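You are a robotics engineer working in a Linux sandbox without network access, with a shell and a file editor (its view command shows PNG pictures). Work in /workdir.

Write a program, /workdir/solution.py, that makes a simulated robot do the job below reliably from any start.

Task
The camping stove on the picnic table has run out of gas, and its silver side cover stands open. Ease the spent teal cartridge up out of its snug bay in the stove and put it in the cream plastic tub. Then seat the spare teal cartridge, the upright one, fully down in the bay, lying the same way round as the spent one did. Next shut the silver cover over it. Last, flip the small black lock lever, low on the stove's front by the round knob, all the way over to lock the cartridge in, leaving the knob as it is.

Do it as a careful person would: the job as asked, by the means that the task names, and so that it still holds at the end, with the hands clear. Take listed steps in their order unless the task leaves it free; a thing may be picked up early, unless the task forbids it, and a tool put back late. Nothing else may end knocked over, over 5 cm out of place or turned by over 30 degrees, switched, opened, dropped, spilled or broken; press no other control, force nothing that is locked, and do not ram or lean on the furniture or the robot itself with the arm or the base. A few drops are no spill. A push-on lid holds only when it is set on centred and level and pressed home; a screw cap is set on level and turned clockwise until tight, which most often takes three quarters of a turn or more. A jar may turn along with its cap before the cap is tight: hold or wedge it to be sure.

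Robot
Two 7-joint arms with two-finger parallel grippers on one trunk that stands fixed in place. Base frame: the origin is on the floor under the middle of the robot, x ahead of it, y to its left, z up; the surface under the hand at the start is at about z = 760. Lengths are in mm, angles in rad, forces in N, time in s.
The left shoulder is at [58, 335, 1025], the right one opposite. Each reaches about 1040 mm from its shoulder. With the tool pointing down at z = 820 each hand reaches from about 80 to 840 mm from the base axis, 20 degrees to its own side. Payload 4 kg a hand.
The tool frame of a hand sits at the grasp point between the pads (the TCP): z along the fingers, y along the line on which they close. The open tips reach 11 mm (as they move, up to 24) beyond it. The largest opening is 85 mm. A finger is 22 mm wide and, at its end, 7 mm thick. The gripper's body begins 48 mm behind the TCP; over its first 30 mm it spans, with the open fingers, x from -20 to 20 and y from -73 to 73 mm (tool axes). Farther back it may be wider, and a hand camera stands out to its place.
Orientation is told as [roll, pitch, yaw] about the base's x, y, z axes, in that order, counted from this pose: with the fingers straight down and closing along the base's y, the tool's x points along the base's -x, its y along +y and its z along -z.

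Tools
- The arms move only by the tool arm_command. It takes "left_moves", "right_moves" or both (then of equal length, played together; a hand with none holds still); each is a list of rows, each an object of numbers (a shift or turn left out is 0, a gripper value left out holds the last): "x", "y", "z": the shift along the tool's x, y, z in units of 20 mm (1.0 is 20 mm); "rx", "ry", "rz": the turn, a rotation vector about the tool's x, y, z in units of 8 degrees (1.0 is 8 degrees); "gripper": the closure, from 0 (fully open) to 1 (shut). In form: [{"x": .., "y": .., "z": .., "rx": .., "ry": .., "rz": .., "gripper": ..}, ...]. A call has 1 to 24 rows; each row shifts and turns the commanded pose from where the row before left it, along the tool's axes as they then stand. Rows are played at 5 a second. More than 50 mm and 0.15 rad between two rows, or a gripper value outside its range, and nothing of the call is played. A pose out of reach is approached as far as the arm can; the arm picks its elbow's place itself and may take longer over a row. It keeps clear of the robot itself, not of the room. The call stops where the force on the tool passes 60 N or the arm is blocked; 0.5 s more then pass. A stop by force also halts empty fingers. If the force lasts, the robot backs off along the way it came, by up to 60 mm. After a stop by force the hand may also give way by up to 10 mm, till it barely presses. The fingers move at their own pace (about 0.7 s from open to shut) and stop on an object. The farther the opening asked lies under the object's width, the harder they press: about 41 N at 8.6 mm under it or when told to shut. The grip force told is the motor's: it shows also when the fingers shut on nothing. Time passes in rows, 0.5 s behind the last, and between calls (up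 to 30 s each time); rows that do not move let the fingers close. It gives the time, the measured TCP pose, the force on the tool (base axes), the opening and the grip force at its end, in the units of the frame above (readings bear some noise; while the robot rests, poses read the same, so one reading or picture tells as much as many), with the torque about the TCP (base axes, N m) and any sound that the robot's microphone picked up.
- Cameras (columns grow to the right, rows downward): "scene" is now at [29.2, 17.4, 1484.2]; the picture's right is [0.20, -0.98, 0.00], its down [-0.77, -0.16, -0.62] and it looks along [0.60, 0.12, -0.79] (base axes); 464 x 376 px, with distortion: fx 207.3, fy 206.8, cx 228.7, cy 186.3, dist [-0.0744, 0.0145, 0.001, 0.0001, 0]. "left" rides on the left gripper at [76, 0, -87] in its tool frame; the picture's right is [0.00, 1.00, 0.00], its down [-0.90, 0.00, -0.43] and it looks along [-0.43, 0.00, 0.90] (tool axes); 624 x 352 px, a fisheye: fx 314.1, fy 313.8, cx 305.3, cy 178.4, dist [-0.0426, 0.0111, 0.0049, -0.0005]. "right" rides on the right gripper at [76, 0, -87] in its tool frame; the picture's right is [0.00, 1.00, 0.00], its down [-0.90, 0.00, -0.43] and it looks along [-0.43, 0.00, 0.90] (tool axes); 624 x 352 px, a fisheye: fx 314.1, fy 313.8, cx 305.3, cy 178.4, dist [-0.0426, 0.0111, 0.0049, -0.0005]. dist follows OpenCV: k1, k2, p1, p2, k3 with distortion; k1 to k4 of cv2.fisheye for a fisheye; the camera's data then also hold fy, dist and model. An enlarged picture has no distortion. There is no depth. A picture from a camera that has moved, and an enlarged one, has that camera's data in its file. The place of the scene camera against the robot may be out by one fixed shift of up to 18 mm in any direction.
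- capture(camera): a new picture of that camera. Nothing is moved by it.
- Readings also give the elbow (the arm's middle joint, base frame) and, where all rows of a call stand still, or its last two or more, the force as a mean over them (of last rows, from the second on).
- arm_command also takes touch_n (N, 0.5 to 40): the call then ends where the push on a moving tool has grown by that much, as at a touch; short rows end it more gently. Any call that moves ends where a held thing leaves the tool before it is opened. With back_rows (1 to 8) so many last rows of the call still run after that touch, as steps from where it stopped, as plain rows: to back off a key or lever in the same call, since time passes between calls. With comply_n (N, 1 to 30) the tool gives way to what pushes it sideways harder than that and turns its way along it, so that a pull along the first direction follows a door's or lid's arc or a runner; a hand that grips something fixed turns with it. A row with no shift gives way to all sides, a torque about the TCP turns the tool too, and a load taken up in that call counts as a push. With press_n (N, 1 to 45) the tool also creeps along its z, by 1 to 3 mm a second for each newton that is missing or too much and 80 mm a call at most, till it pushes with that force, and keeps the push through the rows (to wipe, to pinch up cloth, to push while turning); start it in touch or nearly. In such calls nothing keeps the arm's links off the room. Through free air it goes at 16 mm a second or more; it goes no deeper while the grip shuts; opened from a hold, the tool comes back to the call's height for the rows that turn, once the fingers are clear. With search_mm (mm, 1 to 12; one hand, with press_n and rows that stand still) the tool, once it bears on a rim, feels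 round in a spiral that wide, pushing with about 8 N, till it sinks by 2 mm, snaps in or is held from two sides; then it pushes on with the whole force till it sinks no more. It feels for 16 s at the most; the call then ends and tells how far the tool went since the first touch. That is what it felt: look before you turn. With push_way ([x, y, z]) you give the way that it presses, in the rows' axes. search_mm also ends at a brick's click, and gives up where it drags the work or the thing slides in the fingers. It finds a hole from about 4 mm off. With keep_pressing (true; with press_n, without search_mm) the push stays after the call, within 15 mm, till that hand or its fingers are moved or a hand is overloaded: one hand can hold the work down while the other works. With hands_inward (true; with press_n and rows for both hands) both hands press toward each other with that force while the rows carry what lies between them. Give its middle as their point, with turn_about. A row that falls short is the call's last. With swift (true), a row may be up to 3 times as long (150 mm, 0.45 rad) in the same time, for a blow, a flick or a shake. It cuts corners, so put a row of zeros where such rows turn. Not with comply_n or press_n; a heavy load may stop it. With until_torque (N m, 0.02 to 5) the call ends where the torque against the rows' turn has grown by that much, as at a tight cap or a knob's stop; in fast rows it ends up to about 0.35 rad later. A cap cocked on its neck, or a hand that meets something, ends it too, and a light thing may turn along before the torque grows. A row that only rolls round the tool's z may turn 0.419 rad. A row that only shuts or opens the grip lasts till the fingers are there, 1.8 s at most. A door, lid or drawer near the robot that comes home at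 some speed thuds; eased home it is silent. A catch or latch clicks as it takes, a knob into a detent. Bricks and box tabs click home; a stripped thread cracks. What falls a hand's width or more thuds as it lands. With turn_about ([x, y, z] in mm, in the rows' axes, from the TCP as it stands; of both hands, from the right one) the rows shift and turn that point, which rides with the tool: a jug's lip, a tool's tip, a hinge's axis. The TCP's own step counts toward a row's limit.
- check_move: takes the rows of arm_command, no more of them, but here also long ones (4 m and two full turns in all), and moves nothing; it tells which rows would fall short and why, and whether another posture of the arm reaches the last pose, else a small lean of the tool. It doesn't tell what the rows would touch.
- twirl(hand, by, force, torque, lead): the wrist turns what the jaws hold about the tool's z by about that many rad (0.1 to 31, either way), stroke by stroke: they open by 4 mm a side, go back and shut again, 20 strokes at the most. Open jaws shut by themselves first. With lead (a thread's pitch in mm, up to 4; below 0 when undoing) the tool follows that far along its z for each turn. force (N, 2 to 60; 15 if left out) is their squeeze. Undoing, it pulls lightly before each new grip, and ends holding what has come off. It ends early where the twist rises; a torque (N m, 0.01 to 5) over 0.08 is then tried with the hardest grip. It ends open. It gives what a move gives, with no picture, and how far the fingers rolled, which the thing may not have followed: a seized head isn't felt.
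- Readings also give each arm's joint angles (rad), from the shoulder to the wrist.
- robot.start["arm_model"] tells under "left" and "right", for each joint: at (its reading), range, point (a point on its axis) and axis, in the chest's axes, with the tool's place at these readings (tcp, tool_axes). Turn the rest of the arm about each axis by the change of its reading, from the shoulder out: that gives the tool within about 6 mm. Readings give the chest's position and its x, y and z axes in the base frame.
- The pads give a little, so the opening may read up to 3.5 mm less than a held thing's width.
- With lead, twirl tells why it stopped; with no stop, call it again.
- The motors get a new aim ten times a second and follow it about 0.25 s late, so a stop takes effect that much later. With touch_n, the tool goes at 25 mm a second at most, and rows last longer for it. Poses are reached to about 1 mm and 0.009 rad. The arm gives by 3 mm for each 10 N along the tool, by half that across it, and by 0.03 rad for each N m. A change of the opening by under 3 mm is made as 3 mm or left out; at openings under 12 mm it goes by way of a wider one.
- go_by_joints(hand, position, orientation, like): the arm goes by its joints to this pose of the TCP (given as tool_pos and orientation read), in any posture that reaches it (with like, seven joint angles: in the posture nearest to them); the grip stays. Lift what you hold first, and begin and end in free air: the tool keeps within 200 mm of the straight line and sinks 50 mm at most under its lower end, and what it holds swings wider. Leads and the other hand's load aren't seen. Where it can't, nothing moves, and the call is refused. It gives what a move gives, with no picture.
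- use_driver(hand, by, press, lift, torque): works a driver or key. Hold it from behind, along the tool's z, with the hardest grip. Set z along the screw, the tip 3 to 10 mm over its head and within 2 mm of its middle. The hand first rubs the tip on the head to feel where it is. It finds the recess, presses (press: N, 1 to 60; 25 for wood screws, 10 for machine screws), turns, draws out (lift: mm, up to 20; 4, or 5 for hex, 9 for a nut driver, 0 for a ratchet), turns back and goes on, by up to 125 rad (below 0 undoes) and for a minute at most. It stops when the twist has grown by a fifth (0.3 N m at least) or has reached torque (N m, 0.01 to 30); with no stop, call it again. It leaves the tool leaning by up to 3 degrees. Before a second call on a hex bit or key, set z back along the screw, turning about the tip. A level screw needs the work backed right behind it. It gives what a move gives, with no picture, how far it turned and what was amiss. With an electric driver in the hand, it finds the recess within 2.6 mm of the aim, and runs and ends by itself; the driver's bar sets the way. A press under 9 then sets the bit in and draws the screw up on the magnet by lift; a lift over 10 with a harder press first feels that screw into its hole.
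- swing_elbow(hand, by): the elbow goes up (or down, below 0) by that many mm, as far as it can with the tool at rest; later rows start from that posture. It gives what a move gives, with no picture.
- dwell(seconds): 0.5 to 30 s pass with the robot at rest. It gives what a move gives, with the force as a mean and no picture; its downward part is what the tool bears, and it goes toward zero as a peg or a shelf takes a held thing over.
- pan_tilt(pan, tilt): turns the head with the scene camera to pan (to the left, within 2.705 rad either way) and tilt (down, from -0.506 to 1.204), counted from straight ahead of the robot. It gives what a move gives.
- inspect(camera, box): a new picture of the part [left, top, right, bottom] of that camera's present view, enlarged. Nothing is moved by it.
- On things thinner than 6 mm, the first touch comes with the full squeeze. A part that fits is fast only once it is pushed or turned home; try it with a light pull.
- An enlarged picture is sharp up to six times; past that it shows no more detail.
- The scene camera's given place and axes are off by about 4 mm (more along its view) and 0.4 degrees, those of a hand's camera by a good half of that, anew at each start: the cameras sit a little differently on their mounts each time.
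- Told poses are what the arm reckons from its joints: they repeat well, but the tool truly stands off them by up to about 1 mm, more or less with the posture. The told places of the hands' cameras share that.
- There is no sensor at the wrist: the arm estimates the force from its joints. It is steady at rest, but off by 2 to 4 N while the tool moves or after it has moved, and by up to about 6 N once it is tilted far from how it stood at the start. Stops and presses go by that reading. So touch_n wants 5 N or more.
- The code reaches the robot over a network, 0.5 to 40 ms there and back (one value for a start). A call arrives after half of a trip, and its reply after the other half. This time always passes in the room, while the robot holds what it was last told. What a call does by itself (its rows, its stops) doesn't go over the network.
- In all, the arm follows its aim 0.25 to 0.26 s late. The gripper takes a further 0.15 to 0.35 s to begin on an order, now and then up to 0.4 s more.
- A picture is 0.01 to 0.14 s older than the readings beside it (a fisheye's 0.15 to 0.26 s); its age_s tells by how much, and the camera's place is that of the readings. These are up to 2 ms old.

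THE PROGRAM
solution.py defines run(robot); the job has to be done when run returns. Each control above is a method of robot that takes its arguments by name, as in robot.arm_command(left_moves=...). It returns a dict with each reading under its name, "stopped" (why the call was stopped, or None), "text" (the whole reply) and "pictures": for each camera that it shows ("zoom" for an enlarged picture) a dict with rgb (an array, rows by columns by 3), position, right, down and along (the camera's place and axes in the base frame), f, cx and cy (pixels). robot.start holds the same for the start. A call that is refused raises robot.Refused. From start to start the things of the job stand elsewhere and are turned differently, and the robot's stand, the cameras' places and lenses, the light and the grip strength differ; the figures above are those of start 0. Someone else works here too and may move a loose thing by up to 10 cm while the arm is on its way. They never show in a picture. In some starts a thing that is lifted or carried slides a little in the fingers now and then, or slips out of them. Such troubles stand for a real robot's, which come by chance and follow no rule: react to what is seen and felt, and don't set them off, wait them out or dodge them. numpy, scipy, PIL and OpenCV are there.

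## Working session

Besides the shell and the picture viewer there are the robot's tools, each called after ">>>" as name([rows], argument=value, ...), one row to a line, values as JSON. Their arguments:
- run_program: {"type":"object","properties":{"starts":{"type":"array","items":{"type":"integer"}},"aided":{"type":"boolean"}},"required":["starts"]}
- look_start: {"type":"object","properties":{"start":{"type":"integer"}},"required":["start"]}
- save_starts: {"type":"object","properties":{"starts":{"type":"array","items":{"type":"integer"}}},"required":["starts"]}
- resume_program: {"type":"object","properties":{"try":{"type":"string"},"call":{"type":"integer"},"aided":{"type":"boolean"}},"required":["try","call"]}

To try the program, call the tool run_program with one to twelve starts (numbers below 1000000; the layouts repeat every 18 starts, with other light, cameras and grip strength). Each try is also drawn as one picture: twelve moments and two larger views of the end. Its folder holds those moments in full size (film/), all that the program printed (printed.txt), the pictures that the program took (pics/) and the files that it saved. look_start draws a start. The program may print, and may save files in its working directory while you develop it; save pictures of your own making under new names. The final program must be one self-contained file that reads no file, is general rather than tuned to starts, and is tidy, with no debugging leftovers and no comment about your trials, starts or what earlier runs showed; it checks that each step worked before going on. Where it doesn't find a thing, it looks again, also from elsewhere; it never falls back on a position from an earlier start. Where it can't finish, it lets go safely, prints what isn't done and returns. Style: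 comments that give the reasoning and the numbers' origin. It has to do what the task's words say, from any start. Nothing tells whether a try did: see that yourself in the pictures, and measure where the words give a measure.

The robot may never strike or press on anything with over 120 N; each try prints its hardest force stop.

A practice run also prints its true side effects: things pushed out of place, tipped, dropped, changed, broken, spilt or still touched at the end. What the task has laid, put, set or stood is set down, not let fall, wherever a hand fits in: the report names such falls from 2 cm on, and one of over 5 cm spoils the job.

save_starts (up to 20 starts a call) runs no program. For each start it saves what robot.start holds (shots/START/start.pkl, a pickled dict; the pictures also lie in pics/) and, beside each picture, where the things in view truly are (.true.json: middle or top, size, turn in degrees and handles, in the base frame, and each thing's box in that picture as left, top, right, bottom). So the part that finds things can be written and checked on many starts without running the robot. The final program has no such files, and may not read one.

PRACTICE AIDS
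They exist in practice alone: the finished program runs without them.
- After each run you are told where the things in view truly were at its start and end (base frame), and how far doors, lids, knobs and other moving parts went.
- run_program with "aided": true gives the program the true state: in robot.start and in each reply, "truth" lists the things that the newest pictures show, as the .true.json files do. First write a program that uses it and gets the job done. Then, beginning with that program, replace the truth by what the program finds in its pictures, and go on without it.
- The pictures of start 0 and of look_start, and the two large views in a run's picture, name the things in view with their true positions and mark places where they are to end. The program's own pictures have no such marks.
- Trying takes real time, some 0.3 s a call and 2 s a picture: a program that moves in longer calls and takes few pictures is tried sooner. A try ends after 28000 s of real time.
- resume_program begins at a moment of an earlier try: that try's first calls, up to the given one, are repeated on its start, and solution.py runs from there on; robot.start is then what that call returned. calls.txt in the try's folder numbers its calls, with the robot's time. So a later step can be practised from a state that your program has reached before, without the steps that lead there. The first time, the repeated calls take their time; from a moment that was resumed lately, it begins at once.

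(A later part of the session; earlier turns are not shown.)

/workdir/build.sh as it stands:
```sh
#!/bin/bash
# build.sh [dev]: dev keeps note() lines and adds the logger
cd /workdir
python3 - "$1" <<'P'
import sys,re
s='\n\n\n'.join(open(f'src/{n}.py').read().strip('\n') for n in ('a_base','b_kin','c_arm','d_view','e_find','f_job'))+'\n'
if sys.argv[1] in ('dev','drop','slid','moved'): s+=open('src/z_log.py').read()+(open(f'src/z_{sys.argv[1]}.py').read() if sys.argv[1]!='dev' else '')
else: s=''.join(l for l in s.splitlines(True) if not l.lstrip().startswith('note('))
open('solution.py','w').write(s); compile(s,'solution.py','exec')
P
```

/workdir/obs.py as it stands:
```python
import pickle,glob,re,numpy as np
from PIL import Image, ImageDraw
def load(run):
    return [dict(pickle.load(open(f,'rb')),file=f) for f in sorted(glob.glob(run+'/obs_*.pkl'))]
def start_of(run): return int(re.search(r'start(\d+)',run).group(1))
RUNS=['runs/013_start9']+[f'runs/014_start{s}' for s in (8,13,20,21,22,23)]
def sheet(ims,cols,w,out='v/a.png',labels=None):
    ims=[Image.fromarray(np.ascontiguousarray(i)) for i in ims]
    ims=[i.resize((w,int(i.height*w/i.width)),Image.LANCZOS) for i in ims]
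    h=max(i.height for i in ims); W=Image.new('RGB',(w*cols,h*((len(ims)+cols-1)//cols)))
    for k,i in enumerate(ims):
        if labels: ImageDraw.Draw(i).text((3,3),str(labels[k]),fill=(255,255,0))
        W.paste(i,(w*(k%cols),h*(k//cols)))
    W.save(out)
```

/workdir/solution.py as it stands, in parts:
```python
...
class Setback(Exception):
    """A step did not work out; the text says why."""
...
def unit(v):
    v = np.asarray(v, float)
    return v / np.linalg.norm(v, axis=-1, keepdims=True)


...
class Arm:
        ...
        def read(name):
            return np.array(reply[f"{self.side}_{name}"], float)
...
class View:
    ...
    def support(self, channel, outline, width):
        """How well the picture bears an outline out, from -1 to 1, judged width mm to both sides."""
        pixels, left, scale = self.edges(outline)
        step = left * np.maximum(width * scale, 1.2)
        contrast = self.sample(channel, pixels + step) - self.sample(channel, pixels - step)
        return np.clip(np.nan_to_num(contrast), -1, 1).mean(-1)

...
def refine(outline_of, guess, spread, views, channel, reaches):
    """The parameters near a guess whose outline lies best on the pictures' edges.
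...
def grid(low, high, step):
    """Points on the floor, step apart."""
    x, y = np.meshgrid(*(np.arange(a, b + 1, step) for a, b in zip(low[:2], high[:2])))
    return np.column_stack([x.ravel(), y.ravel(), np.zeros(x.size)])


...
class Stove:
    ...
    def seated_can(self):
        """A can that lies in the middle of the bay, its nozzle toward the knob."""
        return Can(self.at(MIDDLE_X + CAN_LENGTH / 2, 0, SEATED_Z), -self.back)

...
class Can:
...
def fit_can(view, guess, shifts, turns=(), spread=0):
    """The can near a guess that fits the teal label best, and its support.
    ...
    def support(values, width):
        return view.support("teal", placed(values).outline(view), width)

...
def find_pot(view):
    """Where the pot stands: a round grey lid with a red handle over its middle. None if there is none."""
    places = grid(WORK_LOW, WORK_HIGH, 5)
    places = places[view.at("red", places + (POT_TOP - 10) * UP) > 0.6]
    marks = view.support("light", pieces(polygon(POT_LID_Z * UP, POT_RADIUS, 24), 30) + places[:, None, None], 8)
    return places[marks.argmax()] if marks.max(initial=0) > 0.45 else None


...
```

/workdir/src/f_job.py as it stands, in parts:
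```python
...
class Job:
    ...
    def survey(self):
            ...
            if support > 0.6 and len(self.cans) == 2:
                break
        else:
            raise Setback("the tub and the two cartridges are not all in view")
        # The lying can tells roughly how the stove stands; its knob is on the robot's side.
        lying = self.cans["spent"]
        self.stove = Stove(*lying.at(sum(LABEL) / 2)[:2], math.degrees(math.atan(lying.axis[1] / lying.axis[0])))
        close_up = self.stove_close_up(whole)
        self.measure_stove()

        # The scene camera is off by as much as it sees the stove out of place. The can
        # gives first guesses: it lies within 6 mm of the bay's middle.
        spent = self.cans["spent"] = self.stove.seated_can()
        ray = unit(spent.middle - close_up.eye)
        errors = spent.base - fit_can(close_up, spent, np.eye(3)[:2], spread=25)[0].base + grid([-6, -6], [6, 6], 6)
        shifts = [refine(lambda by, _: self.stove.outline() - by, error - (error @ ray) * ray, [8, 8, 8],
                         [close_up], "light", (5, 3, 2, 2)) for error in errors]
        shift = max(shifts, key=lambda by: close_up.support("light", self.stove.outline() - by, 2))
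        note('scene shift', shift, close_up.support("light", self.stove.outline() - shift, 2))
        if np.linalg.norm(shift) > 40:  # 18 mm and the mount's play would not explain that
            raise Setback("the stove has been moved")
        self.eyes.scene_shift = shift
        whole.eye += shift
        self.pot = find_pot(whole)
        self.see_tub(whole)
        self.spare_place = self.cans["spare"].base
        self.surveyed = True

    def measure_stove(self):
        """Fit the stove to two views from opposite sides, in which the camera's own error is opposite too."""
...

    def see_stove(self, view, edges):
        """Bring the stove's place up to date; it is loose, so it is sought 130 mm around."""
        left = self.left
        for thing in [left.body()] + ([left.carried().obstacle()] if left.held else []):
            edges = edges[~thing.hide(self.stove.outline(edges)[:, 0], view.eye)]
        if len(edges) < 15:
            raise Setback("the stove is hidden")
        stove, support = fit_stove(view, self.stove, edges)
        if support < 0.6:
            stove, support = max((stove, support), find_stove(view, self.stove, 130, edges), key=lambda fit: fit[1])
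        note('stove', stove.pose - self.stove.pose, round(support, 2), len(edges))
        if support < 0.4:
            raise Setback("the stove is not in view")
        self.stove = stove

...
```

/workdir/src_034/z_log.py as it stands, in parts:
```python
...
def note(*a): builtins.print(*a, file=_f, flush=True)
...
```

```bash
cd /workdir && python3 - <<'P'
s=open('src/f_job.py').read()
a=s.index('        self.measure_stove()\n')
b=s.index('        self.pot = find_pot(whole)')
s=s[:a]+'''        self.measure_stove()
        self.cans["spent"] = self.stove.seated_can()
        self.eyes.scene_shift = self.scene_error(close_up)
        whole.eye += self.eyes.scene_shift
'''+s[b:]
s=s.replace('''    def see_stove(self, view, edges):''','''    def scene_error(self, close_up):
        """The scene camera is off by as much as it sees the measured stove out of place."""
        def outline(shift, _=None):
            return self.stove.outline() - shift

        # The can gives first guesses, for it lies within 6 mm of the bay's middle.
        can = self.stove.seated_can()
        errors = can.base - fit_can(close_up, can, np.eye(3)[:2], spread=25)[0].base + grid([-6, -6], [6, 6], 6)
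        ray = unit(can.middle - close_up.eye)
        shifts = [refine(outline, error - (error @ ray) * ray, [8, 8, 8], [close_up], "light", (5, 3, 2, 2))
                  for error in errors]
        supports = [close_up.support("light", outline(shift), 2) for shift in shifts]
        shift = shifts[np.argmax(supports)]
        note('scene shift', shift, max(supports))
        # The stated 18 mm and the mount's play would not explain more than 40.
        if max(supports) < 0.45 or np.linalg.norm(shift) > 40:
            raise Setback("the stove has been moved")
        return shift

    def see_stove(self, view, edges):''')
open('src/f_job.py','w').write(s)
P
grep -h "^scene shift" runs/039_*/log.txt; ./build.sh final && awk 'length>120{print FNR": "$0}' solution.py; sed -n '/def survey/,/def see_stove/p' solution.py
```

```text
scene shift [  8.28  -5.17 -18.  ] 0.7551331445362571
scene shift [ -1.01  -6.5  -14.63] 0.720255069043873
scene shift [  3.6    0.45 -17.81] 0.6980055279313485
scene shift [-8.91 -8.62 -8.35] 0.8045614949703883
scene shift [ -8.7   -4.21 -13.37] 0.8407808501715882
scene shift [  8.84   6.57 -22.15] 0.7032165518828764
    def survey(self):
        """Find all things, and learn how the right hand's and the scene camera really sit."""
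        self.eyes.scene_shift = self.eyes.right_shift = np.zeros(3)
        self.park(self.left, self.right)
        for whole in self.eyes.sweep():
            self.tub, support = find_tub(whole, WORK_LOW, WORK_HIGH)
            fits = sorted((can_of_blob(whole, blob) for _, blob in teal_patches(whole)), key=lambda fit: fit[1])
            self.cans = {"spare" if can.upright else "spent": can for can, _ in fits}
            if support > 0.6 and len(self.cans) == 2:
                break
        else:
            raise Setback("the tub and the two cartridges are not all in view")
        # The lying can tells roughly how the stove stands; its knob is on the robot's side.
        lying = self.cans["spent"]
        self.stove = Stove(*lying.at(sum(LABEL) / 2)[:2], math.degrees(math.atan(lying.axis[1] / lying.axis[0])))
        close_up = self.stove_close_up(whole)
        self.measure_stove()
        self.cans["spent"] = self.stove.seated_can()
        self.eyes.scene_shift = self.scene_error(close_up)
        whole.eye += self.eyes.scene_shift
        self.pot = find_pot(whole)
        self.see_tub(whole)
        self.spare_place = self.cans["spare"].base
        self.surveyed = True

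    def measure_stove(self):
        """Fit the stove to two views from opposite sides, in which the camera's own error is opposite too."""
        views, poses = [], []
        for viewpoint in (FRONT_VIEW, BACK_VIEW):
            views.append(self.watch_stove(viewpoint))
            poses.append(self.stove.pose)
        if np.linalg.norm(poses[0] - poses[1]) > 18:
            raise Setback("the stove has been moved")
        fit = refine(lambda values, view: Stove(*values[:3]).outline() - values[3:] @ view.axes,
                     [*np.mean(poses, 0), 0, 0, 0], [5, 5, 2, 3, 3, 3], views, "light", (6, 4, 2, 2))
        self.stove, self.eyes.right_shift = Stove(*fit[:3]), fit[3:]
        self.glare = all(view.washed_out for view in views)

    def scene_error(self, close_up):
        """The scene camera is off by as much as it sees the measured stove out of place."""
        def outline(shift, _=None):
            return self.stove.outline() - shift

        # The can gives first guesses, for it lies within 6 mm of the bay's middle.
        can = self.stove.seated_can()
        errors = can.base - fit_can(close_up, can, np.eye(3)[:2], spread=25)[0].base + grid([-6, -6], [6, 6], 6)
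        ray = unit(can.middle - close_up.eye)
        shifts = [refine(outline, error - (error @ ray) * ray, [8, 8, 8], [close_up], "light", (5, 3, 2, 2))
                  for error in errors]
        supports = [close_up.support("light", outline(shift), 2) for shift in shifts]
        shift = shifts[np.argmax(supports)]
        # The stated 18 mm and the mount's play would not explain more than 40.
        if max(supports) < 0.45 or np.linalg.norm(shift) > 40:
            raise Setback("the stove has been moved")
        return shift

    def see_stove(self, view, edges):
```

>>> run_program(starts=[136,137,138,139,140,141,142,143,144,145,146,147])

```text
start 136: the program ran to its end; ended at 266 s after 132 calls; force stops 0; side effects: none; picture: runs/040_start136/film.png
truly, at the start (base frame, mm): butane cartridge middle [454.0, -20.0, 809.0], turned -90.0 degrees; mixing tub middle [428.0, 510.0, 823.0], turned -34.0 degrees; butane cartridge middle [670.0, 451.0, 851.0], turned -70.0 degrees; cartridge bay top [457.0, -15.0, 776.0], turned -90.0 degrees; cartridge cover middle [458.0, -104.0, 847.0], turned to 115.0 degrees (shut 0.0, open 115.0); cartridge lock lever middle [289.0, 24.0, 802.0], turned to 0.0 degrees (shut 0.0, open 50.0); cartridge clamp middle [572.0, -15.0, 816.0], slid to 0.0 (shut 0.0, open 43.0); stove knob middle [294.0, -22.0, 816.0], turned to 0.0 degrees (shut 0.0, open 160.0); butane stove middle [443.0, 105.0, 807.0], turned -90.0 degrees; pot lid middle [725.0, 206.0, 927.0], turned -135.0 degrees
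truly, at the end (base frame, mm): butane cartridge middle [430.0, 514.0, 855.0], turned 169.0 degrees; mixing tub middle [428.0, 510.0, 823.0], turned -34.0 degrees; butane cartridge middle [437.0, -17.0, 809.0], turned 90.0 degrees; cartridge bay top [457.0, -15.0, 776.0], turned -90.0 degrees; cartridge cover middle [458.0, -14.0, 846.0], turned to -0.0 degrees (shut 0.0, open 115.0); cartridge lock lever middle [289.0, 24.0, 790.0], turned to 50.0 degrees (shut 0.0, open 50.0)
truly, parts that move: cartridge cover turns from 0 (shut) to 115 (open) degrees: 115 at the start, -0 to 115 on the way, -0 at the end; cartridge lock lever turns from 0 (shut) to 50 (open) degrees: 0 at the start, 0 to 50 on the way, 50 at the end; cartridge clamp slides from 0 (shut) to 43 (open) mm: 0 at the start, 0 to 43 on the way, 43 at the end; stove knob turns from 0 (shut) to 160 (open) degrees: 0 at the start, 0 to 0 on the way, 0 at the end
Done.

start 137: the program ran to its end; ended at 402 s after 213 calls; force stops 0; side effects: none; picture: runs/040_start137/film.png
truly, at the start (base frame, mm): butane cartridge middle [554.0, -48.0, 809.0], turned -90.0 degrees; mixing tub middle [585.0, 481.0, 823.0], turned -138.0 degrees; butane cartridge middle [770.0, 423.0, 851.0], turned -70.0 degrees; cartridge bay top [557.0, -43.0, 776.0], turned -90.0 degrees; cartridge cover middle [558.0, -132.0, 847.0], turned to 115.0 degrees (shut 0.0, open 115.0); cartridge lock lever middle [389.0, -4.0, 802.0], turned to 0.0 degrees (shut 0.0, open 50.0); stove knob middle [394.0, -50.0, 816.0], turned to 0.0 degrees (shut 0.0, open 160.0); butane stove middle [543.0, 77.0, 807.0], turned -90.0 degrees; cartridge clamp middle [672.0, -43.0, 816.0], slid to 0.0 (shut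 0.0, open 43.0)
truly, at the end (base frame, mm): butane cartridge middle [582.0, 485.0, 855.0], turned 3.0 degrees; mixing tub middle [585.0, 481.0, 823.0], turned -138.0 degrees; butane cartridge middle [536.0, -39.0, 809.0], turned 90.0 degrees; cartridge cover middle [557.0, -43.0, 846.0], turned to -0.0 degrees (shut 0.0, open 115.0)
truly, parts that move: cartridge cover turns from 0 (shut) to 115 (open) degrees: 115 at the start, -0 to 115 on the way, -0 at the end; cartridge lock lever turns from 0 (shut) to 50 (open) degrees: 0 at the start, 0 to 50 on the way, 50 at the end; stove knob turns from 0 (shut) to 160 (open) degrees: 0 at the start, 0 to 0 on the way, 0 at the end; cartridge clamp slides from 0 (shut) to 43 (open) mm: 0 at the start, 0 to 43 on the way, 43 at the end
Setback: the cartridge did not go into the bay.
Setback: the cartridge did not go into the bay.
Setback: the spare cartridge does not lie in the bay.
Setback: the spare cartridge has been moved.
Done.

start 138: the program ran to its end; ended at 261 s after 131 calls; force stops 0; side effects: none; picture: runs/040_start138/film.png
truly, at the start (base frame, mm): butane cartridge middle [504.0, -5.0, 809.0], turned -90.0 degrees; mixing tub middle [499.0, 527.0, 823.0], turned -165.0 degrees; butane cartridge middle [720.0, 466.0, 851.0], turned -70.0 degrees; cartridge bay top [507.0, 0.0, 776.0], turned -90.0 degrees; cartridge cover middle [508.0, -89.0, 847.0], turned to 115.0 degrees (shut 0.0, open 115.0); cartridge lock lever middle [339.0, 39.0, 802.0], turned to 0.0 degrees (shut 0.0, open 50.0); stove knob middle [344.0, -7.0, 816.0], turned to 0.0 degrees (shut 0.0, open 160.0); butane stove middle [493.0, 120.0, 807.0], turned -90.0 degrees; cartridge clamp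 middle [622.0, 0.0, 816.0], slid to 0.0 (shut 0.0, open 43.0); pot lid middle [775.0, 221.0, 927.0], turned -135.0 degrees
truly, at the end (base frame, mm): butane cartridge middle [502.0, 532.0, 855.0], turned 169.0 degrees; mixing tub middle [499.0, 527.0, 823.0], turned -165.0 degrees; butane cartridge middle [487.0, -2.0, 809.0], turned 90.0 degrees; cartridge cover middle [508.0, 1.0, 846.0], turned to -0.0 degrees (shut 0.0, open 115.0); cartridge lock lever middle [339.0, 39.0, 790.0], turned to 50.0 degrees (shut 0.0, open 50.0)
truly, parts that move: cartridge cover turns from 0 (shut) to 115 (open) degrees: 115 at the start, -0 to 115 on the way, -0 at the end; cartridge lock lever turns from 0 (shut) to 50 (open) degrees: 0 at the start, 0 to 50 on the way, 50 at the end; stove knob turns from 0 (shut) to 160 (open) degrees: 0 at the start, 0 to 0 on the way, 0 at the end; cartridge clamp slides from 0 (shut) to 43 (open) mm: 0 at the start, 0 to 43 on the way, 43 at the end
Done.

start 139: the program ran to its end; ended at 242 s after 127 calls; force stops 0; side effects: none; picture: runs/040_start139/film.png
truly, at the start (base frame, mm): butane cartridge middle [541.0, -141.0, 809.0], turned -90.0 degrees; mixing tub middle [542.0, 252.0, 823.0], turned -179.0 degrees; butane cartridge middle [741.0, 370.0, 851.0], turned -26.0 degrees; cartridge bay top [544.0, -136.0, 776.0], turned -90.0 degrees; cartridge cover middle [545.0, -225.0, 847.0], turned to 115.0 degrees (shut 0.0, open 115.0); cartridge lock lever middle [376.0, -97.0, 802.0], turned to 0.0 degrees (shut 0.0, open 50.0); stove knob middle [381.0, -143.0, 816.0], turned to 0.0 degrees (shut 0.0, open 160.0); butane stove middle [530.0, -16.0, 807.0], turned -90.0 degrees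; cartridge clamp middle [659.0, -136.0, 816.0], slid to 0.0 (shut 0.0, open 43.0); pot lid middle [812.0, 85.0, 927.0], turned -135.0 degrees
truly, at the end (base frame, mm): butane cartridge middle [544.0, 254.0, 855.0], turned -27.0 degrees; mixing tub middle [542.0, 252.0, 823.0], turned -179.0 degrees; butane cartridge middle [524.0, -142.0, 809.0], turned -90.0 degrees; cartridge cover middle [545.0, -135.0, 846.0], turned to -0.0 degrees (shut 0.0, open 115.0); cartridge lock lever middle [376.0, -97.0, 790.0], turned to 50.0 degrees (shut 0.0, open 50.0)
truly, parts that move: cartridge cover turns from 0 (shut) to 115 (open) degrees: 115 at the start, -0 to 115 on the way, -0 at the end; cartridge lock lever turns from 0 (shut) to 50 (open) degrees: 0 at the start, 0 to 50 on the way, 50 at the end; stove knob turns from 0 (shut) to 160 (open) degrees: 0 at the start, 0 to 0 on the way, 0 at the end; cartridge clamp slides from 0 (shut) to 43 (open) mm: 0 at the start, 0 to 43 on the way, 43 at the end
Done.

start 140: the program ran to its end; ended at 266 s after 130 calls; force stops 0; side effects: none; picture: runs/040_start140/film.png
truly, at the start (base frame, mm): butane cartridge middle [504.0, 34.0, 809.0], turned -90.0 degrees; mixing tub middle [495.0, 592.0, 823.0], turned 168.0 degrees; butane cartridge middle [720.0, 505.0, 851.0], turned -70.0 degrees; cartridge bay top [507.0, 39.0, 776.0], turned -90.0 degrees; cartridge cover middle [508.0, -50.0, 847.0], turned to 115.0 degrees (shut 0.0, open 115.0); cartridge lock lever middle [339.0, 78.0, 802.0], turned to 0.0 degrees (shut 0.0, open 50.0); stove knob middle [344.0, 32.0, 816.0], turned to 0.0 degrees (shut 0.0, open 160.0); butane stove middle [493.0, 159.0, 807.0], turned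 -90.0 degrees; cartridge clamp middle [622.0, 39.0, 816.0], slid to 0.0 (shut 0.0, open 43.0); pot lid middle [775.0, 260.0, 927.0], turned -135.0 degrees; camp pot middle [775.0, 260.0, 835.0], turned -45.0 degrees
truly, at the end (base frame, mm): butane cartridge middle [497.0, 598.0, 855.0], turned 153.0 degrees; mixing tub middle [495.0, 592.0, 823.0], turned 168.0 degrees; butane cartridge middle [487.0, 44.0, 809.0], turned 90.0 degrees; cartridge cover middle [508.0, 40.0, 846.0], turned to -0.0 degrees (shut 0.0, open 115.0); cartridge lock lever middle [339.0, 78.0, 790.0], turned to 50.0 degrees (shut 0.0, open 50.0)
truly, parts that move: cartridge cover turns from 0 (shut) to 115 (open) degrees: 115 at the start, -0 to 115 on the way, -0 at the end; cartridge lock lever turns from 0 (shut) to 50 (open) degrees: 0 at the start, 0 to 50 on the way, 50 at the end; stove knob turns from 0 (shut) to 160 (open) degrees: 0 at the start, 0 to 0 on the way, 0 at the end; cartridge clamp slides from 0 (shut) to 43 (open) mm: 0 at the start, 0 to 43 on the way, 43 at the end
Done.

start 141: the program ran to its end; ended at 240 s after 127 calls; force stops 0; side effects: none; picture: runs/040_start141/film.png
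truly, at the start (base frame, mm): butane cartridge middle [504.0, -75.0, 809.0], turned -90.0 degrees; mixing tub middle [484.0, 381.0, 823.0], turned 32.0 degrees; butane cartridge middle [720.0, 396.0, 851.0], turned -70.0 degrees; cartridge bay top [507.0, -70.0, 776.0], turned -90.0 degrees; cartridge cover middle [508.0, -159.0, 847.0], turned to 115.0 degrees (shut 0.0, open 115.0); cartridge lock lever middle [339.0, -31.0, 802.0], turned to 0.0 degrees (shut 0.0, open 50.0); stove knob middle [344.0, -77.0, 816.0], turned to 0.0 degrees (shut 0.0, open 160.0); butane stove middle [493.0, 50.0, 807.0], turned -90.0 degrees; cartridge clamp middle [622.0, -70.0, 816.0], slid to 0.0 (shut 0.0, open 43.0); pot lid middle [775.0, 151.0, 927.0], turned -135.0 degrees; camp pot middle [775.0, 151.0, 835.0], turned -45.0 degrees
truly, at the end (base frame, mm): butane cartridge middle [483.0, 382.0, 855.0], turned -27.0 degrees; mixing tub middle [484.0, 381.0, 823.0], turned 32.0 degrees; butane cartridge middle [487.0, -76.0, 809.0], turned 90.0 degrees; cartridge bay top [507.0, -70.0, 776.0], turned -90.0 degrees; cartridge cover middle [508.0, -69.0, 846.0], turned to -0.0 degrees (shut 0.0, open 115.0); cartridge lock lever middle [339.0, -31.0, 790.0], turned to 50.0 degrees (shut 0.0, open 50.0)
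truly, parts that move: cartridge cover turns from 0 (shut) to 115 (open) degrees: 115 at the start, -0 to 115 on the way, -0 at the end; cartridge lock lever turns from 0 (shut) to 50 (open) degrees: 0 at the start, 0 to 50 on the way, 50 at the end; stove knob turns from 0 (shut) to 160 (open) degrees: 0 at the start, 0 to 0 on the way, 0 at the end; cartridge clamp slides from 0 (shut) to 43 (open) mm: 0 at the start, 0 to 43 on the way, 43 at the end
Done.

start 142: the program ran to its end; ended at 247 s after 131 calls; force stops 0; side effects: none; picture: runs/040_start142/film.png
truly, at the start (base frame, mm): butane cartridge middle [554.0, -13.0, 809.0], turned -90.0 degrees; mixing tub middle [549.0, 407.0, 823.0], turned 38.0 degrees; butane cartridge middle [744.0, 434.0, 851.0], turned 173.0 degrees; cartridge bay top [557.0, -8.0, 776.0], turned -90.0 degrees; cartridge cover middle [558.0, -97.0, 847.0], turned to 115.0 degrees (shut 0.0, open 115.0); cartridge lock lever middle [389.0, 31.0, 802.0], turned to 0.0 degrees (shut 0.0, open 50.0); stove knob middle [394.0, -15.0, 816.0], turned to 0.0 degrees (shut 0.0, open 160.0); cartridge clamp middle [672.0, -8.0, 816.0], slid to 0.0 (shut 0.0, open 43.0); butane stove middle [543.0, 112.0, 807.0], turned -90.0 degrees
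truly, at the end (base frame, mm): butane cartridge middle [552.0, 407.0, 855.0], turned -8.0 degrees; mixing tub middle [549.0, 407.0, 823.0], turned 38.0 degrees; butane cartridge middle [537.0, -6.0, 809.0], turned 90.0 degrees; cartridge cover middle [558.0, -7.0, 846.0], turned to -0.0 degrees (shut 0.0, open 115.0); cartridge lock lever middle [389.0, 31.0, 790.0], turned to 50.0 degrees (shut 0.0, open 50.0)
truly, parts that move: cartridge cover turns from 0 (shut) to 115 (open) degrees: 115 at the start, -0 to 115 on the way, -0 at the end; cartridge lock lever turns from 0 (shut) to 50 (open) degrees: 0 at the start, 0 to 50 on the way, 50 at the end; stove knob turns from 0 (shut) to 160 (open) degrees: 0 at the start, 0 to 0 on the way, 0 at the end; cartridge clamp slides from 0 (shut) to 43 (open) mm: 0 at the start, 0 to 43 on the way, 43 at the end
Done.

start 143: the program ran to its end; ended at 352 s after 191 calls; force stops 0; side effects: none; picture: runs/040_start143/film.png
truly, at the start (base frame, mm): butane cartridge middle [504.0, -74.0, 809.0], turned -90.0 degrees; mixing tub middle [548.0, 490.0, 823.0], turned -95.0 degrees; butane cartridge middle [736.0, 369.0, 851.0], turned 95.0 degrees; cartridge bay top [507.0, -69.0, 776.0], turned -90.0 degrees; cartridge cover middle [508.0, -158.0, 847.0], turned to 115.0 degrees (shut 0.0, open 115.0); cartridge lock lever middle [339.0, -30.0, 802.0], turned to 0.0 degrees (shut 0.0, open 50.0); stove knob middle [344.0, -76.0, 816.0], turned to 0.0 degrees (shut 0.0, open 160.0); cartridge clamp middle [622.0, -69.0, 816.0], slid to 0.0 (shut 0.0, open 43.0); butane stove middle [493.0, 51.0, 807.0], turned -90.0 degrees; pot lid middle [775.0, 152.0, 927.0], turned -135.0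 degrees; camp pot middle [775.0, 152.0, 835.0], turned -45.0 degrees
truly, at the end (base frame, mm): butane cartridge middle [544.0, 494.0, 855.0], turned 34.0 degrees; mixing tub middle [548.0, 490.0, 823.0], turned -95.0 degrees; butane cartridge middle [486.0, -69.0, 809.0], turned -90.0 degrees; cartridge cover middle [508.0, -69.0, 846.0], turned to -0.0 degrees (shut 0.0, open 115.0)
truly, parts that move: cartridge cover turns from 0 (shut) to 115 (open) degrees: 115 at the start, -0 to 115 on the way, -0 at the end; cartridge lock lever turns from 0 (shut) to 50 (open) degrees: 0 at the start, 0 to 50 on the way, 50 at the end; stove knob turns from 0 (shut) to 160 (open) degrees: 0 at the start, 0 to 0 on the way, 0 at the end; cartridge clamp slides from 0 (shut) to 43 (open) mm: 0 at the start, 0 to 43 on the way, 43 at the end
Setback: the cartridge did not go into the bay.
Setback: the cartridge did not go into the bay.
Setback: the spare cartridge does not lie in the bay.
Done.

start 144: the program ran to its end; ended at 239 s after 128 calls; force stops 0; side effects: none; picture: runs/040_start144/film.png
truly, at the start (base frame, mm): butane cartridge middle [554.0, -49.0, 809.0], turned -90.0 degrees; mixing tub middle [573.0, 467.0, 823.0], turned 89.0 degrees; butane cartridge middle [770.0, 422.0, 851.0], turned -70.0 degrees; cartridge bay top [557.0, -44.0, 776.0], turned -90.0 degrees; cartridge cover middle [558.0, -133.0, 847.0], turned to 115.0 degrees (shut 0.0, open 115.0); cartridge lock lever middle [389.0, -5.0, 802.0], turned to 0.0 degrees (shut 0.0, open 50.0); butane stove middle [543.0, 76.0, 807.0], turned -90.0 degrees; stove knob middle [394.0, -51.0, 816.0], turned to 0.0 degrees (shut 0.0, open 160.0)
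truly, at the end (base frame, mm): butane cartridge middle [570.0, 468.0, 855.0], turned 6.0 degrees; mixing tub middle [573.0, 467.0, 823.0], turned 89.0 degrees; butane cartridge middle [537.0, -44.0, 809.0], turned 90.0 degrees; cartridge cover middle [558.0, -43.0, 846.0], turned to -0.0 degrees (shut 0.0, open 115.0); cartridge lock lever middle [389.0, -5.0, 790.0], turned to 50.0 degrees (shut 0.0, open 50.0)
truly, parts that move: cartridge cover turns from 0 (shut) to 115 (open) degrees: 115 at the start, -0 to 115 on the way, -0 at the end; cartridge lock lever turns from 0 (shut) to 50 (open) degrees: 0 at the start, 0 to 50 on the way, 50 at the end; stove knob turns from 0 (shut) to 160 (open) degrees: 0 at the start, 0 to 0 on the way, 0 at the end; cartridge clamp slides from 0 (shut) to 43 (open) mm: 0 at the start, 0 to 43 on the way, 43 at the end
Done.

start 145: the program ran to its end; ended at 240 s after 127 calls; force stops 0; side effects: none; picture: runs/040_start145/film.png
truly, at the start (base frame, mm): butane cartridge middle [504.0, -141.0, 809.0], turned -90.0 degrees; mixing tub middle [446.0, 455.0, 823.0], turned -119.0 degrees; butane cartridge middle [692.0, 353.0, 851.0], turned -128.0 degrees; cartridge bay top [507.0, -136.0, 776.0], turned -90.0 degrees; cartridge cover middle [508.0, -225.0, 847.0], turned to 115.0 degrees (shut 0.0, open 115.0); cartridge lock lever middle [339.0, -97.0, 802.0], turned to 0.0 degrees (shut 0.0, open 50.0); stove knob middle [344.0, -143.0, 816.0], turned to 0.0 degrees (shut 0.0, open 160.0); cartridge clamp middle [622.0, -136.0, 816.0], slid to 0.0 (shut 0.0, open 43.0); butane stove middle [493.0, -16.0, 807.0], turned -90.0 degrees; pot lid middle [775.0, 85.0, 927.0], turned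 -135.0 degrees
truly, at the end (base frame, mm): butane cartridge middle [446.0, 457.0, 855.0], turned -12.0 degrees; mixing tub middle [446.0, 455.0, 823.0], turned -119.0 degrees; butane cartridge middle [487.0, -133.0, 809.0], turned 90.0 degrees; cartridge bay top [507.0, -136.0, 776.0], turned -90.0 degrees; cartridge cover middle [508.0, -135.0, 846.0], turned to -0.0 degrees (shut 0.0, open 115.0); cartridge lock lever middle [339.0, -97.0, 790.0], turned to 50.0 degrees (shut 0.0, open 50.0)
truly, parts that move: cartridge cover turns from 0 (shut) to 115 (open) degrees: 115 at the start, -0 to 115 on the way, -0 at the end; cartridge lock lever turns from 0 (shut) to 50 (open) degrees: 0 at the start, 0 to 50 on the way, 50 at the end; stove knob turns from 0 (shut) to 160 (open) degrees: 0 at the start, 0 to 0 on the way, 0 at the end; cartridge clamp slides from 0 (shut) to 43 (open) mm: 0 at the start, 0 to 43 on the way, 43 at the end
Done.

start 146: the program ran to its end; ended at 236 s after 127 calls; force stops 0; side effects: none; picture: runs/040_start146/film.png
truly, at the start (base frame, mm): butane cartridge middle [519.0, -191.0, 809.0], turned -90.0 degrees; mixing tub middle [553.0, 364.0, 823.0], turned 125.0 degrees; butane cartridge middle [748.0, 236.0, 851.0], turned 99.0 degrees; cartridge bay top [522.0, -186.0, 776.0], turned -90.0 degrees; cartridge cover middle [523.0, -275.0, 847.0], turned to 115.0 degrees (shut 0.0, open 115.0); cartridge lock lever middle [354.0, -147.0, 802.0], turned to 0.0 degrees (shut 0.0, open 50.0); stove knob middle [359.0, -193.0, 816.0], turned to 0.0 degrees (shut 0.0, open 160.0); butane stove middle [508.0, -66.0, 807.0], turned -90.0 degrees; cartridge clamp middle [637.0, -186.0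, 816.0], slid to 0.0 (shut 0.0, open 43.0); pot lid middle [790.0, 35.0, 927.0], turned -135.0 degrees
truly, at the end (base frame, mm): butane cartridge middle [555.0, 368.0, 855.0], turned -27.0 degrees; mixing tub middle [553.0, 364.0, 823.0], turned 125.0 degrees; butane cartridge middle [502.0, -185.0, 809.0], turned -90.0 degrees; cartridge cover middle [523.0, -185.0, 846.0], turned to -0.0 degrees (shut 0.0, open 115.0); cartridge lock lever middle [354.0, -147.0, 790.0], turned to 50.0 degrees (shut 0.0, open 50.0)
truly, parts that move: cartridge cover turns from 0 (shut) to 115 (open) degrees: 115 at the start, -0 to 115 on the way, -0 at the end; cartridge lock lever turns from 0 (shut) to 50 (open) degrees: 0 at the start, 0 to 50 on the way, 50 at the end; stove knob turns from 0 (shut) to 160 (open) degrees: 0 at the start, 0 to 0 on the way, 0 at the end; cartridge clamp slides from 0 (shut) to 43 (open) mm: 0 at the start, 0 to 43 on the way, 43 at the end
Done.

start 147: the program ran to its end; ended at 243 s after 129 calls; force stops 0; side effects: none; picture: runs/040_start147/film.png
truly, at the start (base frame, mm): butane cartridge middle [454.0, -194.0, 809.0], turned -90.0 degrees; mixing tub middle [500.0, 493.0, 823.0], turned -138.0 degrees; butane cartridge middle [670.0, 304.0, 851.0], turned -38.0 degrees; cartridge bay top [457.0, -189.0, 776.0], turned -90.0 degrees; cartridge cover middle [458.0, -278.0, 847.0], turned to 115.0 degrees (shut 0.0, open 115.0); cartridge lock lever middle [289.0, -150.0, 802.0], turned to 0.0 degrees (shut 0.0, open 50.0); stove knob middle [294.0, -196.0, 816.0], turned to 0.0 degrees (shut 0.0, open 160.0); cartridge clamp middle [572.0, -189.0, 816.0], slid to 0.0 (shut 0.0, open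 43.0); butane stove middle [443.0, -69.0, 807.0], turned -90.0 degrees; pot lid middle [725.0, 32.0, 927.0], turned -135.0 degrees; camp pot middle [725.0, 32.0, 835.0], turned -45.0 degrees
truly, at the end (base frame, mm): butane cartridge middle [500.0, 493.0, 855.0], turned -12.0 degrees; mixing tub middle [500.0, 493.0, 823.0], turned -138.0 degrees; butane cartridge middle [437.0, -187.0, 809.0], turned -90.0 degrees; cartridge bay top [457.0, -189.0, 776.0], turned -90.0 degrees; cartridge cover middle [458.0, -188.0, 846.0], turned to -0.0 degrees (shut 0.0, open 115.0); cartridge lock lever middle [289.0, -150.0, 790.0], turned to 50.0 degrees (shut 0.0, open 50.0)
truly, parts that move: cartridge cover turns from 0 (shut) to 115 (open) degrees: 115 at the start, -0 to 115 on the way, -0 at the end; cartridge lock lever turns from 0 (shut) to 50 (open) degrees: 0 at the start, 0 to 50 on the way, 50 at the end; stove knob turns from 0 (shut) to 160 (open) degrees: 0 at the start, 0 to 0 on the way, 0 at the end; cartridge clamp slides from 0 (shut) to 43 (open) mm: 0 at the start, 0 to 43 on the way, 43 at the end
Done.
```

```bash
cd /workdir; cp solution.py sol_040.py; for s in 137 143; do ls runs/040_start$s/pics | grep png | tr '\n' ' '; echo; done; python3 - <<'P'
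import obs,glob,numpy as np
from PIL import Image
fs=[]
for s in (137,143):
    f=[x for x in sorted(glob.glob(f'runs/040_start{s}/pics/*.png')) if 'left' in x or 'right' in x]
    k=[i for i,x in enumerate(f) if 'left' in x and '000_' not in x][1]
    r=f[k+1:]
    fs+= [r[2],r[4],r[5],r[11]] 
obs.sheet([np.array(Image.open(x).convert('RGB')) for x in fs],2,780,'v/a.png',[x[9:] for x in fs])
P
```

```text
000_left.png 000_right.png 000_scene.png 005_scene.png 006_zoom.png 011_right.png 014_right.png 020_right.png 022_right.png 048_scene.png 049_zoom.png 059_scene.png 061_scene.png 064_left.png 068_left.png 078_right.png 084_right.png 086_right.png 089_right.png 091_right.png 097_right.png 101_right.png 107_right.png 109_right.png 114_right.png 116_right.png 122_right.png 138_scene.png 141_left.png 145_scene.png 148_left.png 152_left.png 155_scene.png 158_left.png 163_left.png 166_left.png 176_right.png 180_right.png 182_right.png 185_right.png 188_right.png 192_right.png 203_right.png 215_right.png 233_right.png 236_right.png 
000_left.png 000_right.png 000_scene.png 005_scene.png 006_zoom.png 009_right.png 013_right.png 019_right.png 021_right.png 047_scene.png 048_zoom.png 058_scene.png 060_scene.png 064_left.png 067_left.png 077_right.png 082_right.png 084_right.png 087_right.png 089_right.png 094_right.png 099_right.png 102_right.png 104_right.png 108_right.png 110_right.png 115_right.png 131_scene.png 133_scene.png 138_left.png 142_left.png 151_right.png 157_right.png 159_right.png 162_right.png 164_right.png 168_right.png 179_right.png 190_right.png 208_right.png 212_right.png 
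```

View /workdir/v/a.png

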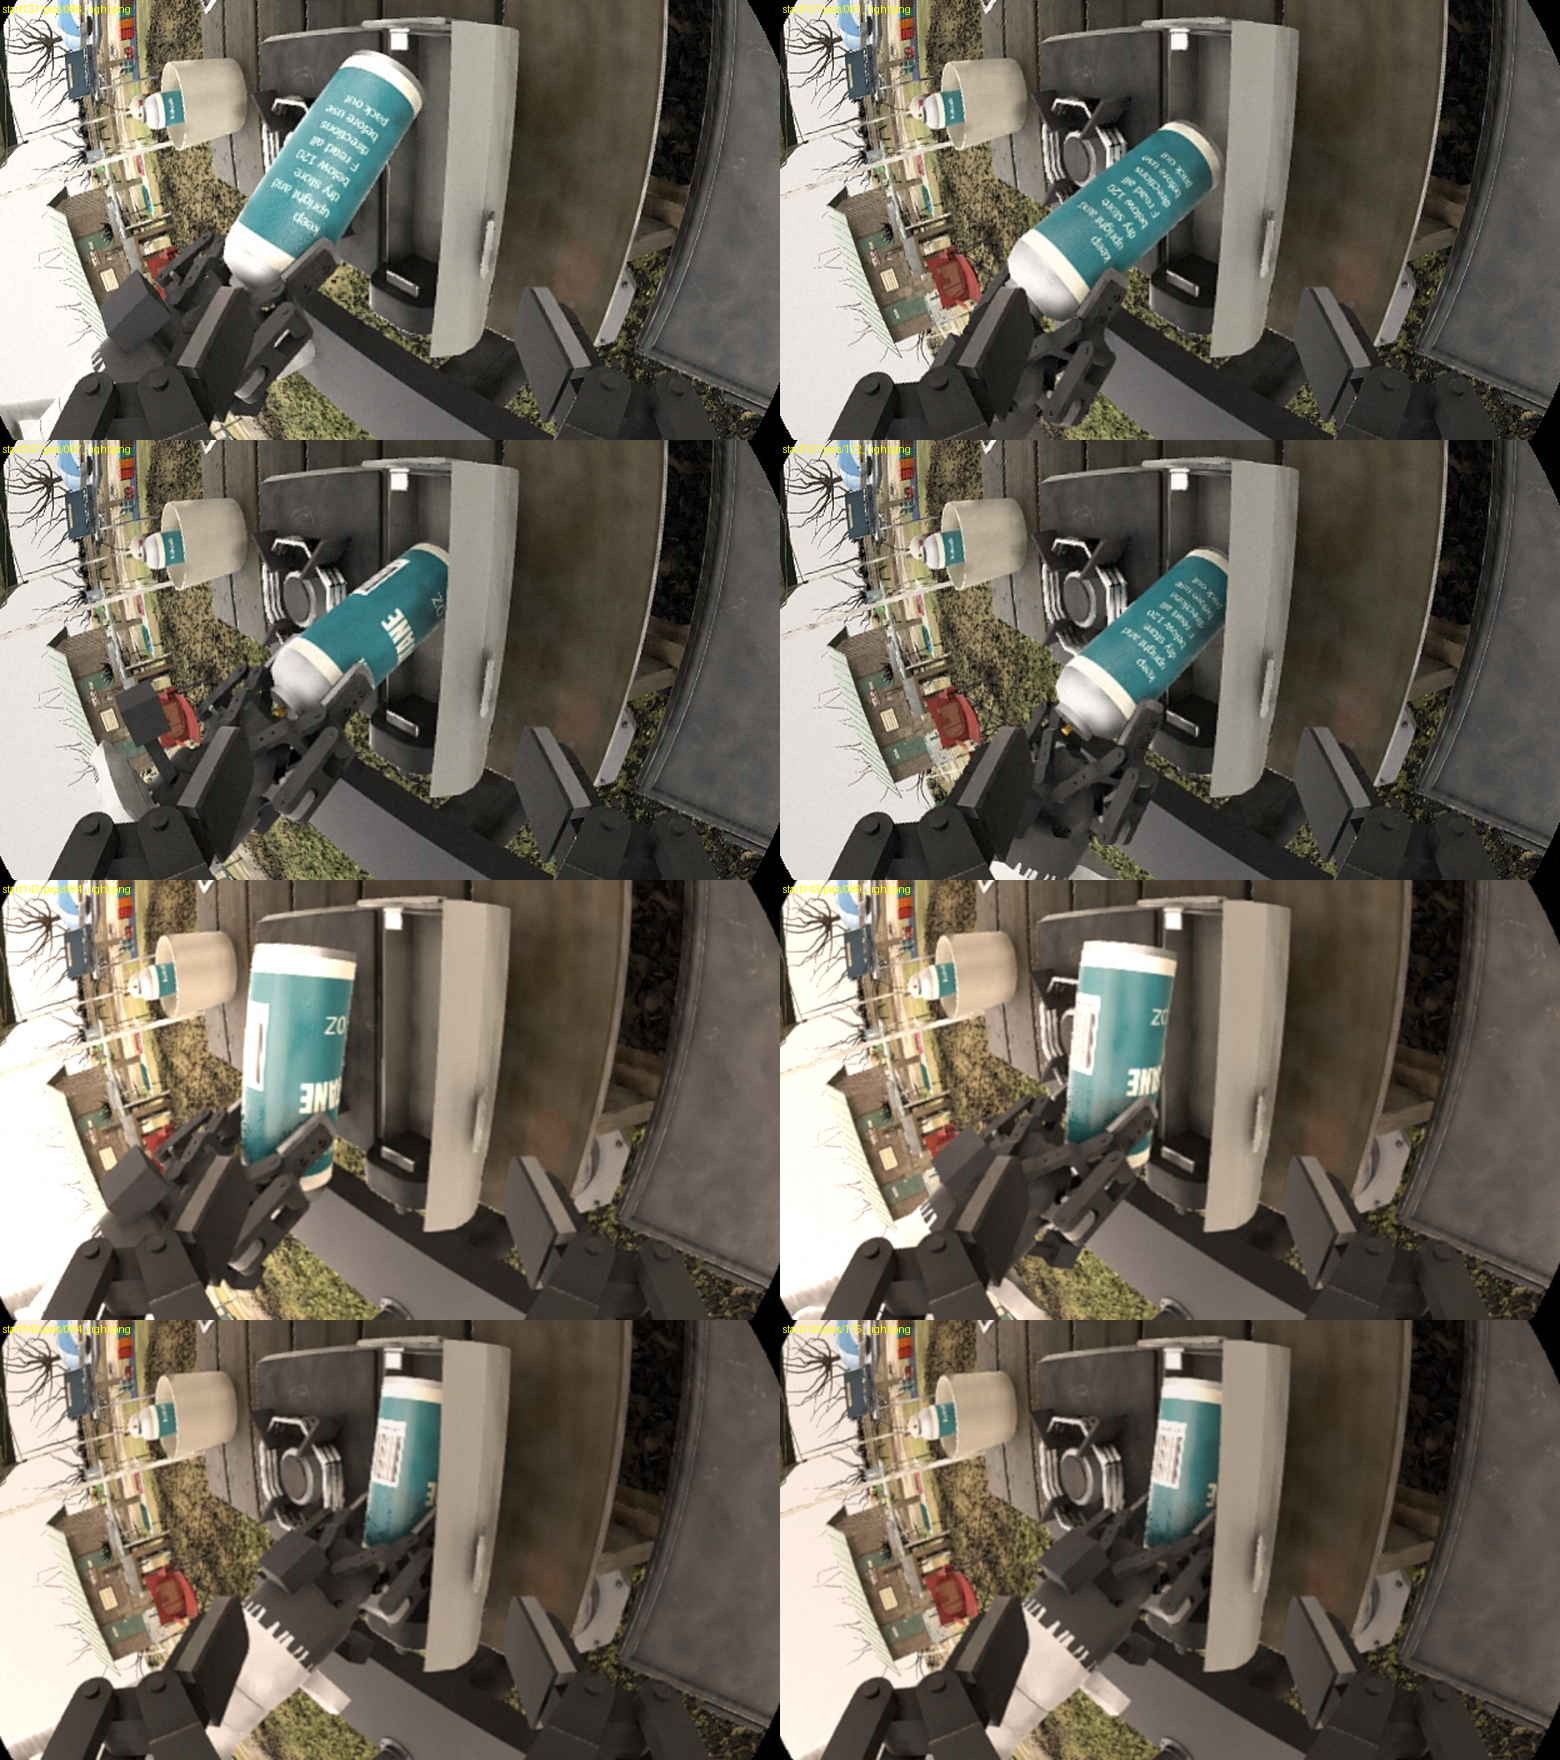

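```bash
cd /workdir && ./build.sh dev && sed -n 90,96p runs/040_start143/calls.txt
```

```text
90 143.0 s dwell
91 143.1 s capture
92 144.2 s arm_command
93 148.5 s arm_command
94 149.5 s dwell
95 149.6 s capture
96 152.3 s arm_command
```

>>> run_program(starts=[143], aided=true)

```text
start 143: the program ran to its end; ended at 266 s after 146 calls; force stops 0; side effects: none; picture: runs/041_start143/film.png
truly, at the start (base frame, mm): butane cartridge middle [504.0, -74.0, 809.0], turned -90.0 degrees; mixing tub middle [548.0, 490.0, 823.0], turned -95.0 degrees; butane cartridge middle [736.0, 369.0, 851.0], turned 95.0 degrees; cartridge bay top [507.0, -69.0, 776.0], turned -90.0 degrees; cartridge cover middle [508.0, -158.0, 847.0], turned to 115.0 degrees (shut 0.0, open 115.0); cartridge lock lever middle [339.0, -30.0, 802.0], turned to 0.0 degrees (shut 0.0, open 50.0); stove knob middle [344.0, -76.0, 816.0], turned to 0.0 degrees (shut 0.0, open 160.0); cartridge clamp middle [622.0, -69.0, 816.0], slid to 0.0 (shut 0.0, open 43.0); butane stove middle [493.0, 51.0, 807.0], turned -90.0 degrees; pot lid middle [775.0, 152.0, 927.0], turned -135.0 degrees; camp pot middle [775.0, 152.0, 835.0], turned -45.0 degrees
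truly, at the end (base frame, mm): butane cartridge middle [548.0, 493.0, 855.0], turned 33.0 degrees; mixing tub middle [548.0, 490.0, 823.0], turned -95.0 degrees; butane cartridge middle [487.0, -69.0, 809.0], turned -90.0 degrees; cartridge bay top [507.0, -70.0, 776.0], turned -90.0 degrees; cartridge cover middle [508.0, -69.0, 846.0], turned to -0.0 degrees (shut 0.0, open 115.0); cartridge lock lever middle [339.0, -30.0, 790.0], turned to 50.0 degrees (shut 0.0, open 50.0)
truly, parts that move: cartridge cover turns from 0 (shut) to 115 (open) degrees: 115 at the start, -0 to 115 on the way, -0 at the end; cartridge lock lever turns from 0 (shut) to 50 (open) degrees: 0 at the start, 0 to 50 on the way, 50 at the end; stove knob turns from 0 (shut) to 160 (open) degrees: 0 at the start, 0 to 0 on the way, 0 at the end; cartridge clamp slides from 0 (shut) to 43 (open) mm: 0 at the start, 0 to 43 on the way, 43 at the end
Setback: the cartridge did not go into the bay.
Done.
```

```bash
cd /workdir && cp sol_040.py solution.py; grep -n -A3 "^grip\|^laid\|Setback" runs/041_start143/log.txt | grep -v "capture\|^--" | cut -c1-150 | sed -n 4,40p
```

```text
61-  #41 82.2 arm l 543.7 496.6 910.3 o 0 11 150 F 0.7 1.3 -0.3 gap 65.1 19  the force on the tool changed by as much as was asked; the commanded 
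104:grip [-19.81  -0.    26.35] 39.7 0.79 was [-13.93   0.    19.75]
105-  #71 122.8 arm l 473.5 -68.4 920.1 o 0 -29 0 F 0.9 0.2 -1.7 gap 65.1 20
106-  #     TRUE car[504, -69, 905] y-69 t79 in l[-20, 0, 28]
110:grip [-19.52  -0.    27.55] 39.5 0.69 was [-19.81  -0.    26.35]
111-  #76 126.0 arm l 473.9 -67.8 914.3 o 0 -29 0 F 0.6 1.0 -2.0 gap 65.1 20
112-  #     TRUE car[504, -68, 900] y-70 t79 in l[-19, 0, 27]
113-  #77 129.9 arm l 474.5 -68.6 836.5 o 0 -29 0 F -0.6 0.6 7.9 gap 65.1 21
116:grip [-32.99   0.    20.01] 25.9 0.42 was [-20.02  -0.    27.04]
117:laid [ 0.52  0.16 -1.28] 6.372173089687889 835.103429628881 [-1.    0.   -0.06]
118-  #80 133.7 arm l 474.7 -68.6 933.1 o 0 -28 0 F 1.2 0.4 -2.0 gap 65.1 20
119-  #     TRUE car[505, -68, 919] y-72 t80 in l[-20, 1, 27]
120:Setback: the cartridge did not go into the bay.
121-  #81 135.4 arm l 474.8 -67.6 1022.6 o 0 -28 0 F 0.6 -0.4 -2.2 gap 65.1 20
122-  #     TRUE car[505, -68, 1009] y-72 t80 in l[-20, 0, 26]
123-  #     TRUE car[505, -68, 1008] y-72 t80 in l[-20, 0, 27]
132:grip [-20.09   0.    26.26] 37.6 0.75 was [-32.99   0.    20.01]
133-  #89 141.9 arm l 473.9 -69.2 917.5 o 0 -28 0 F 1.2 1.9 -2.0 gap 65.1 20
134-  #     TRUE car[504, -69, 903] y-71 t80 in l[-20, 0, 27]
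135-  #     TRUE car[504, -70, 903] y-71 t80 in l[-20, 0, 27]
139:grip [-19.61   0.    26.54] 37.8 0.68 was [-20.09   0.    26.26]
140-  #94 145.2 arm l 473.5 -68.8 912.5 o 0 -28 0 F -0.6 2.4 -1.9 gap 65.1 20
141-  #     TRUE car[504, -69, 898] y-71 t80 in l[-20, 0, 27]
142-  #95 149.1 arm l 473.4 -69.6 836.3 o 0 -29 0 F 0.0 0.9 6.0 gap 65.1 20
146:grip [-20.85   0.    26.24] 37.2 0.39 was [-19.61   0.    26.54]
147:laid [-1.14 -1.04 -1.32] -2.331754904960202 823.2405220608308 [-0.99  0.    0.15]
148-  #98 152.1 arm l 473.2 -69.7 836.5 o 0 -28 0 F 0.9 0.7 1.3 gap 78.1 0
149-  #     TRUE car[504, -69, 809] y-90 t90
150-  #99 153.8 arm l 430.0 -69.1 911.6 o 0 -28 0 F 0.7 -0.3 0.6 gap 78.1 0
```

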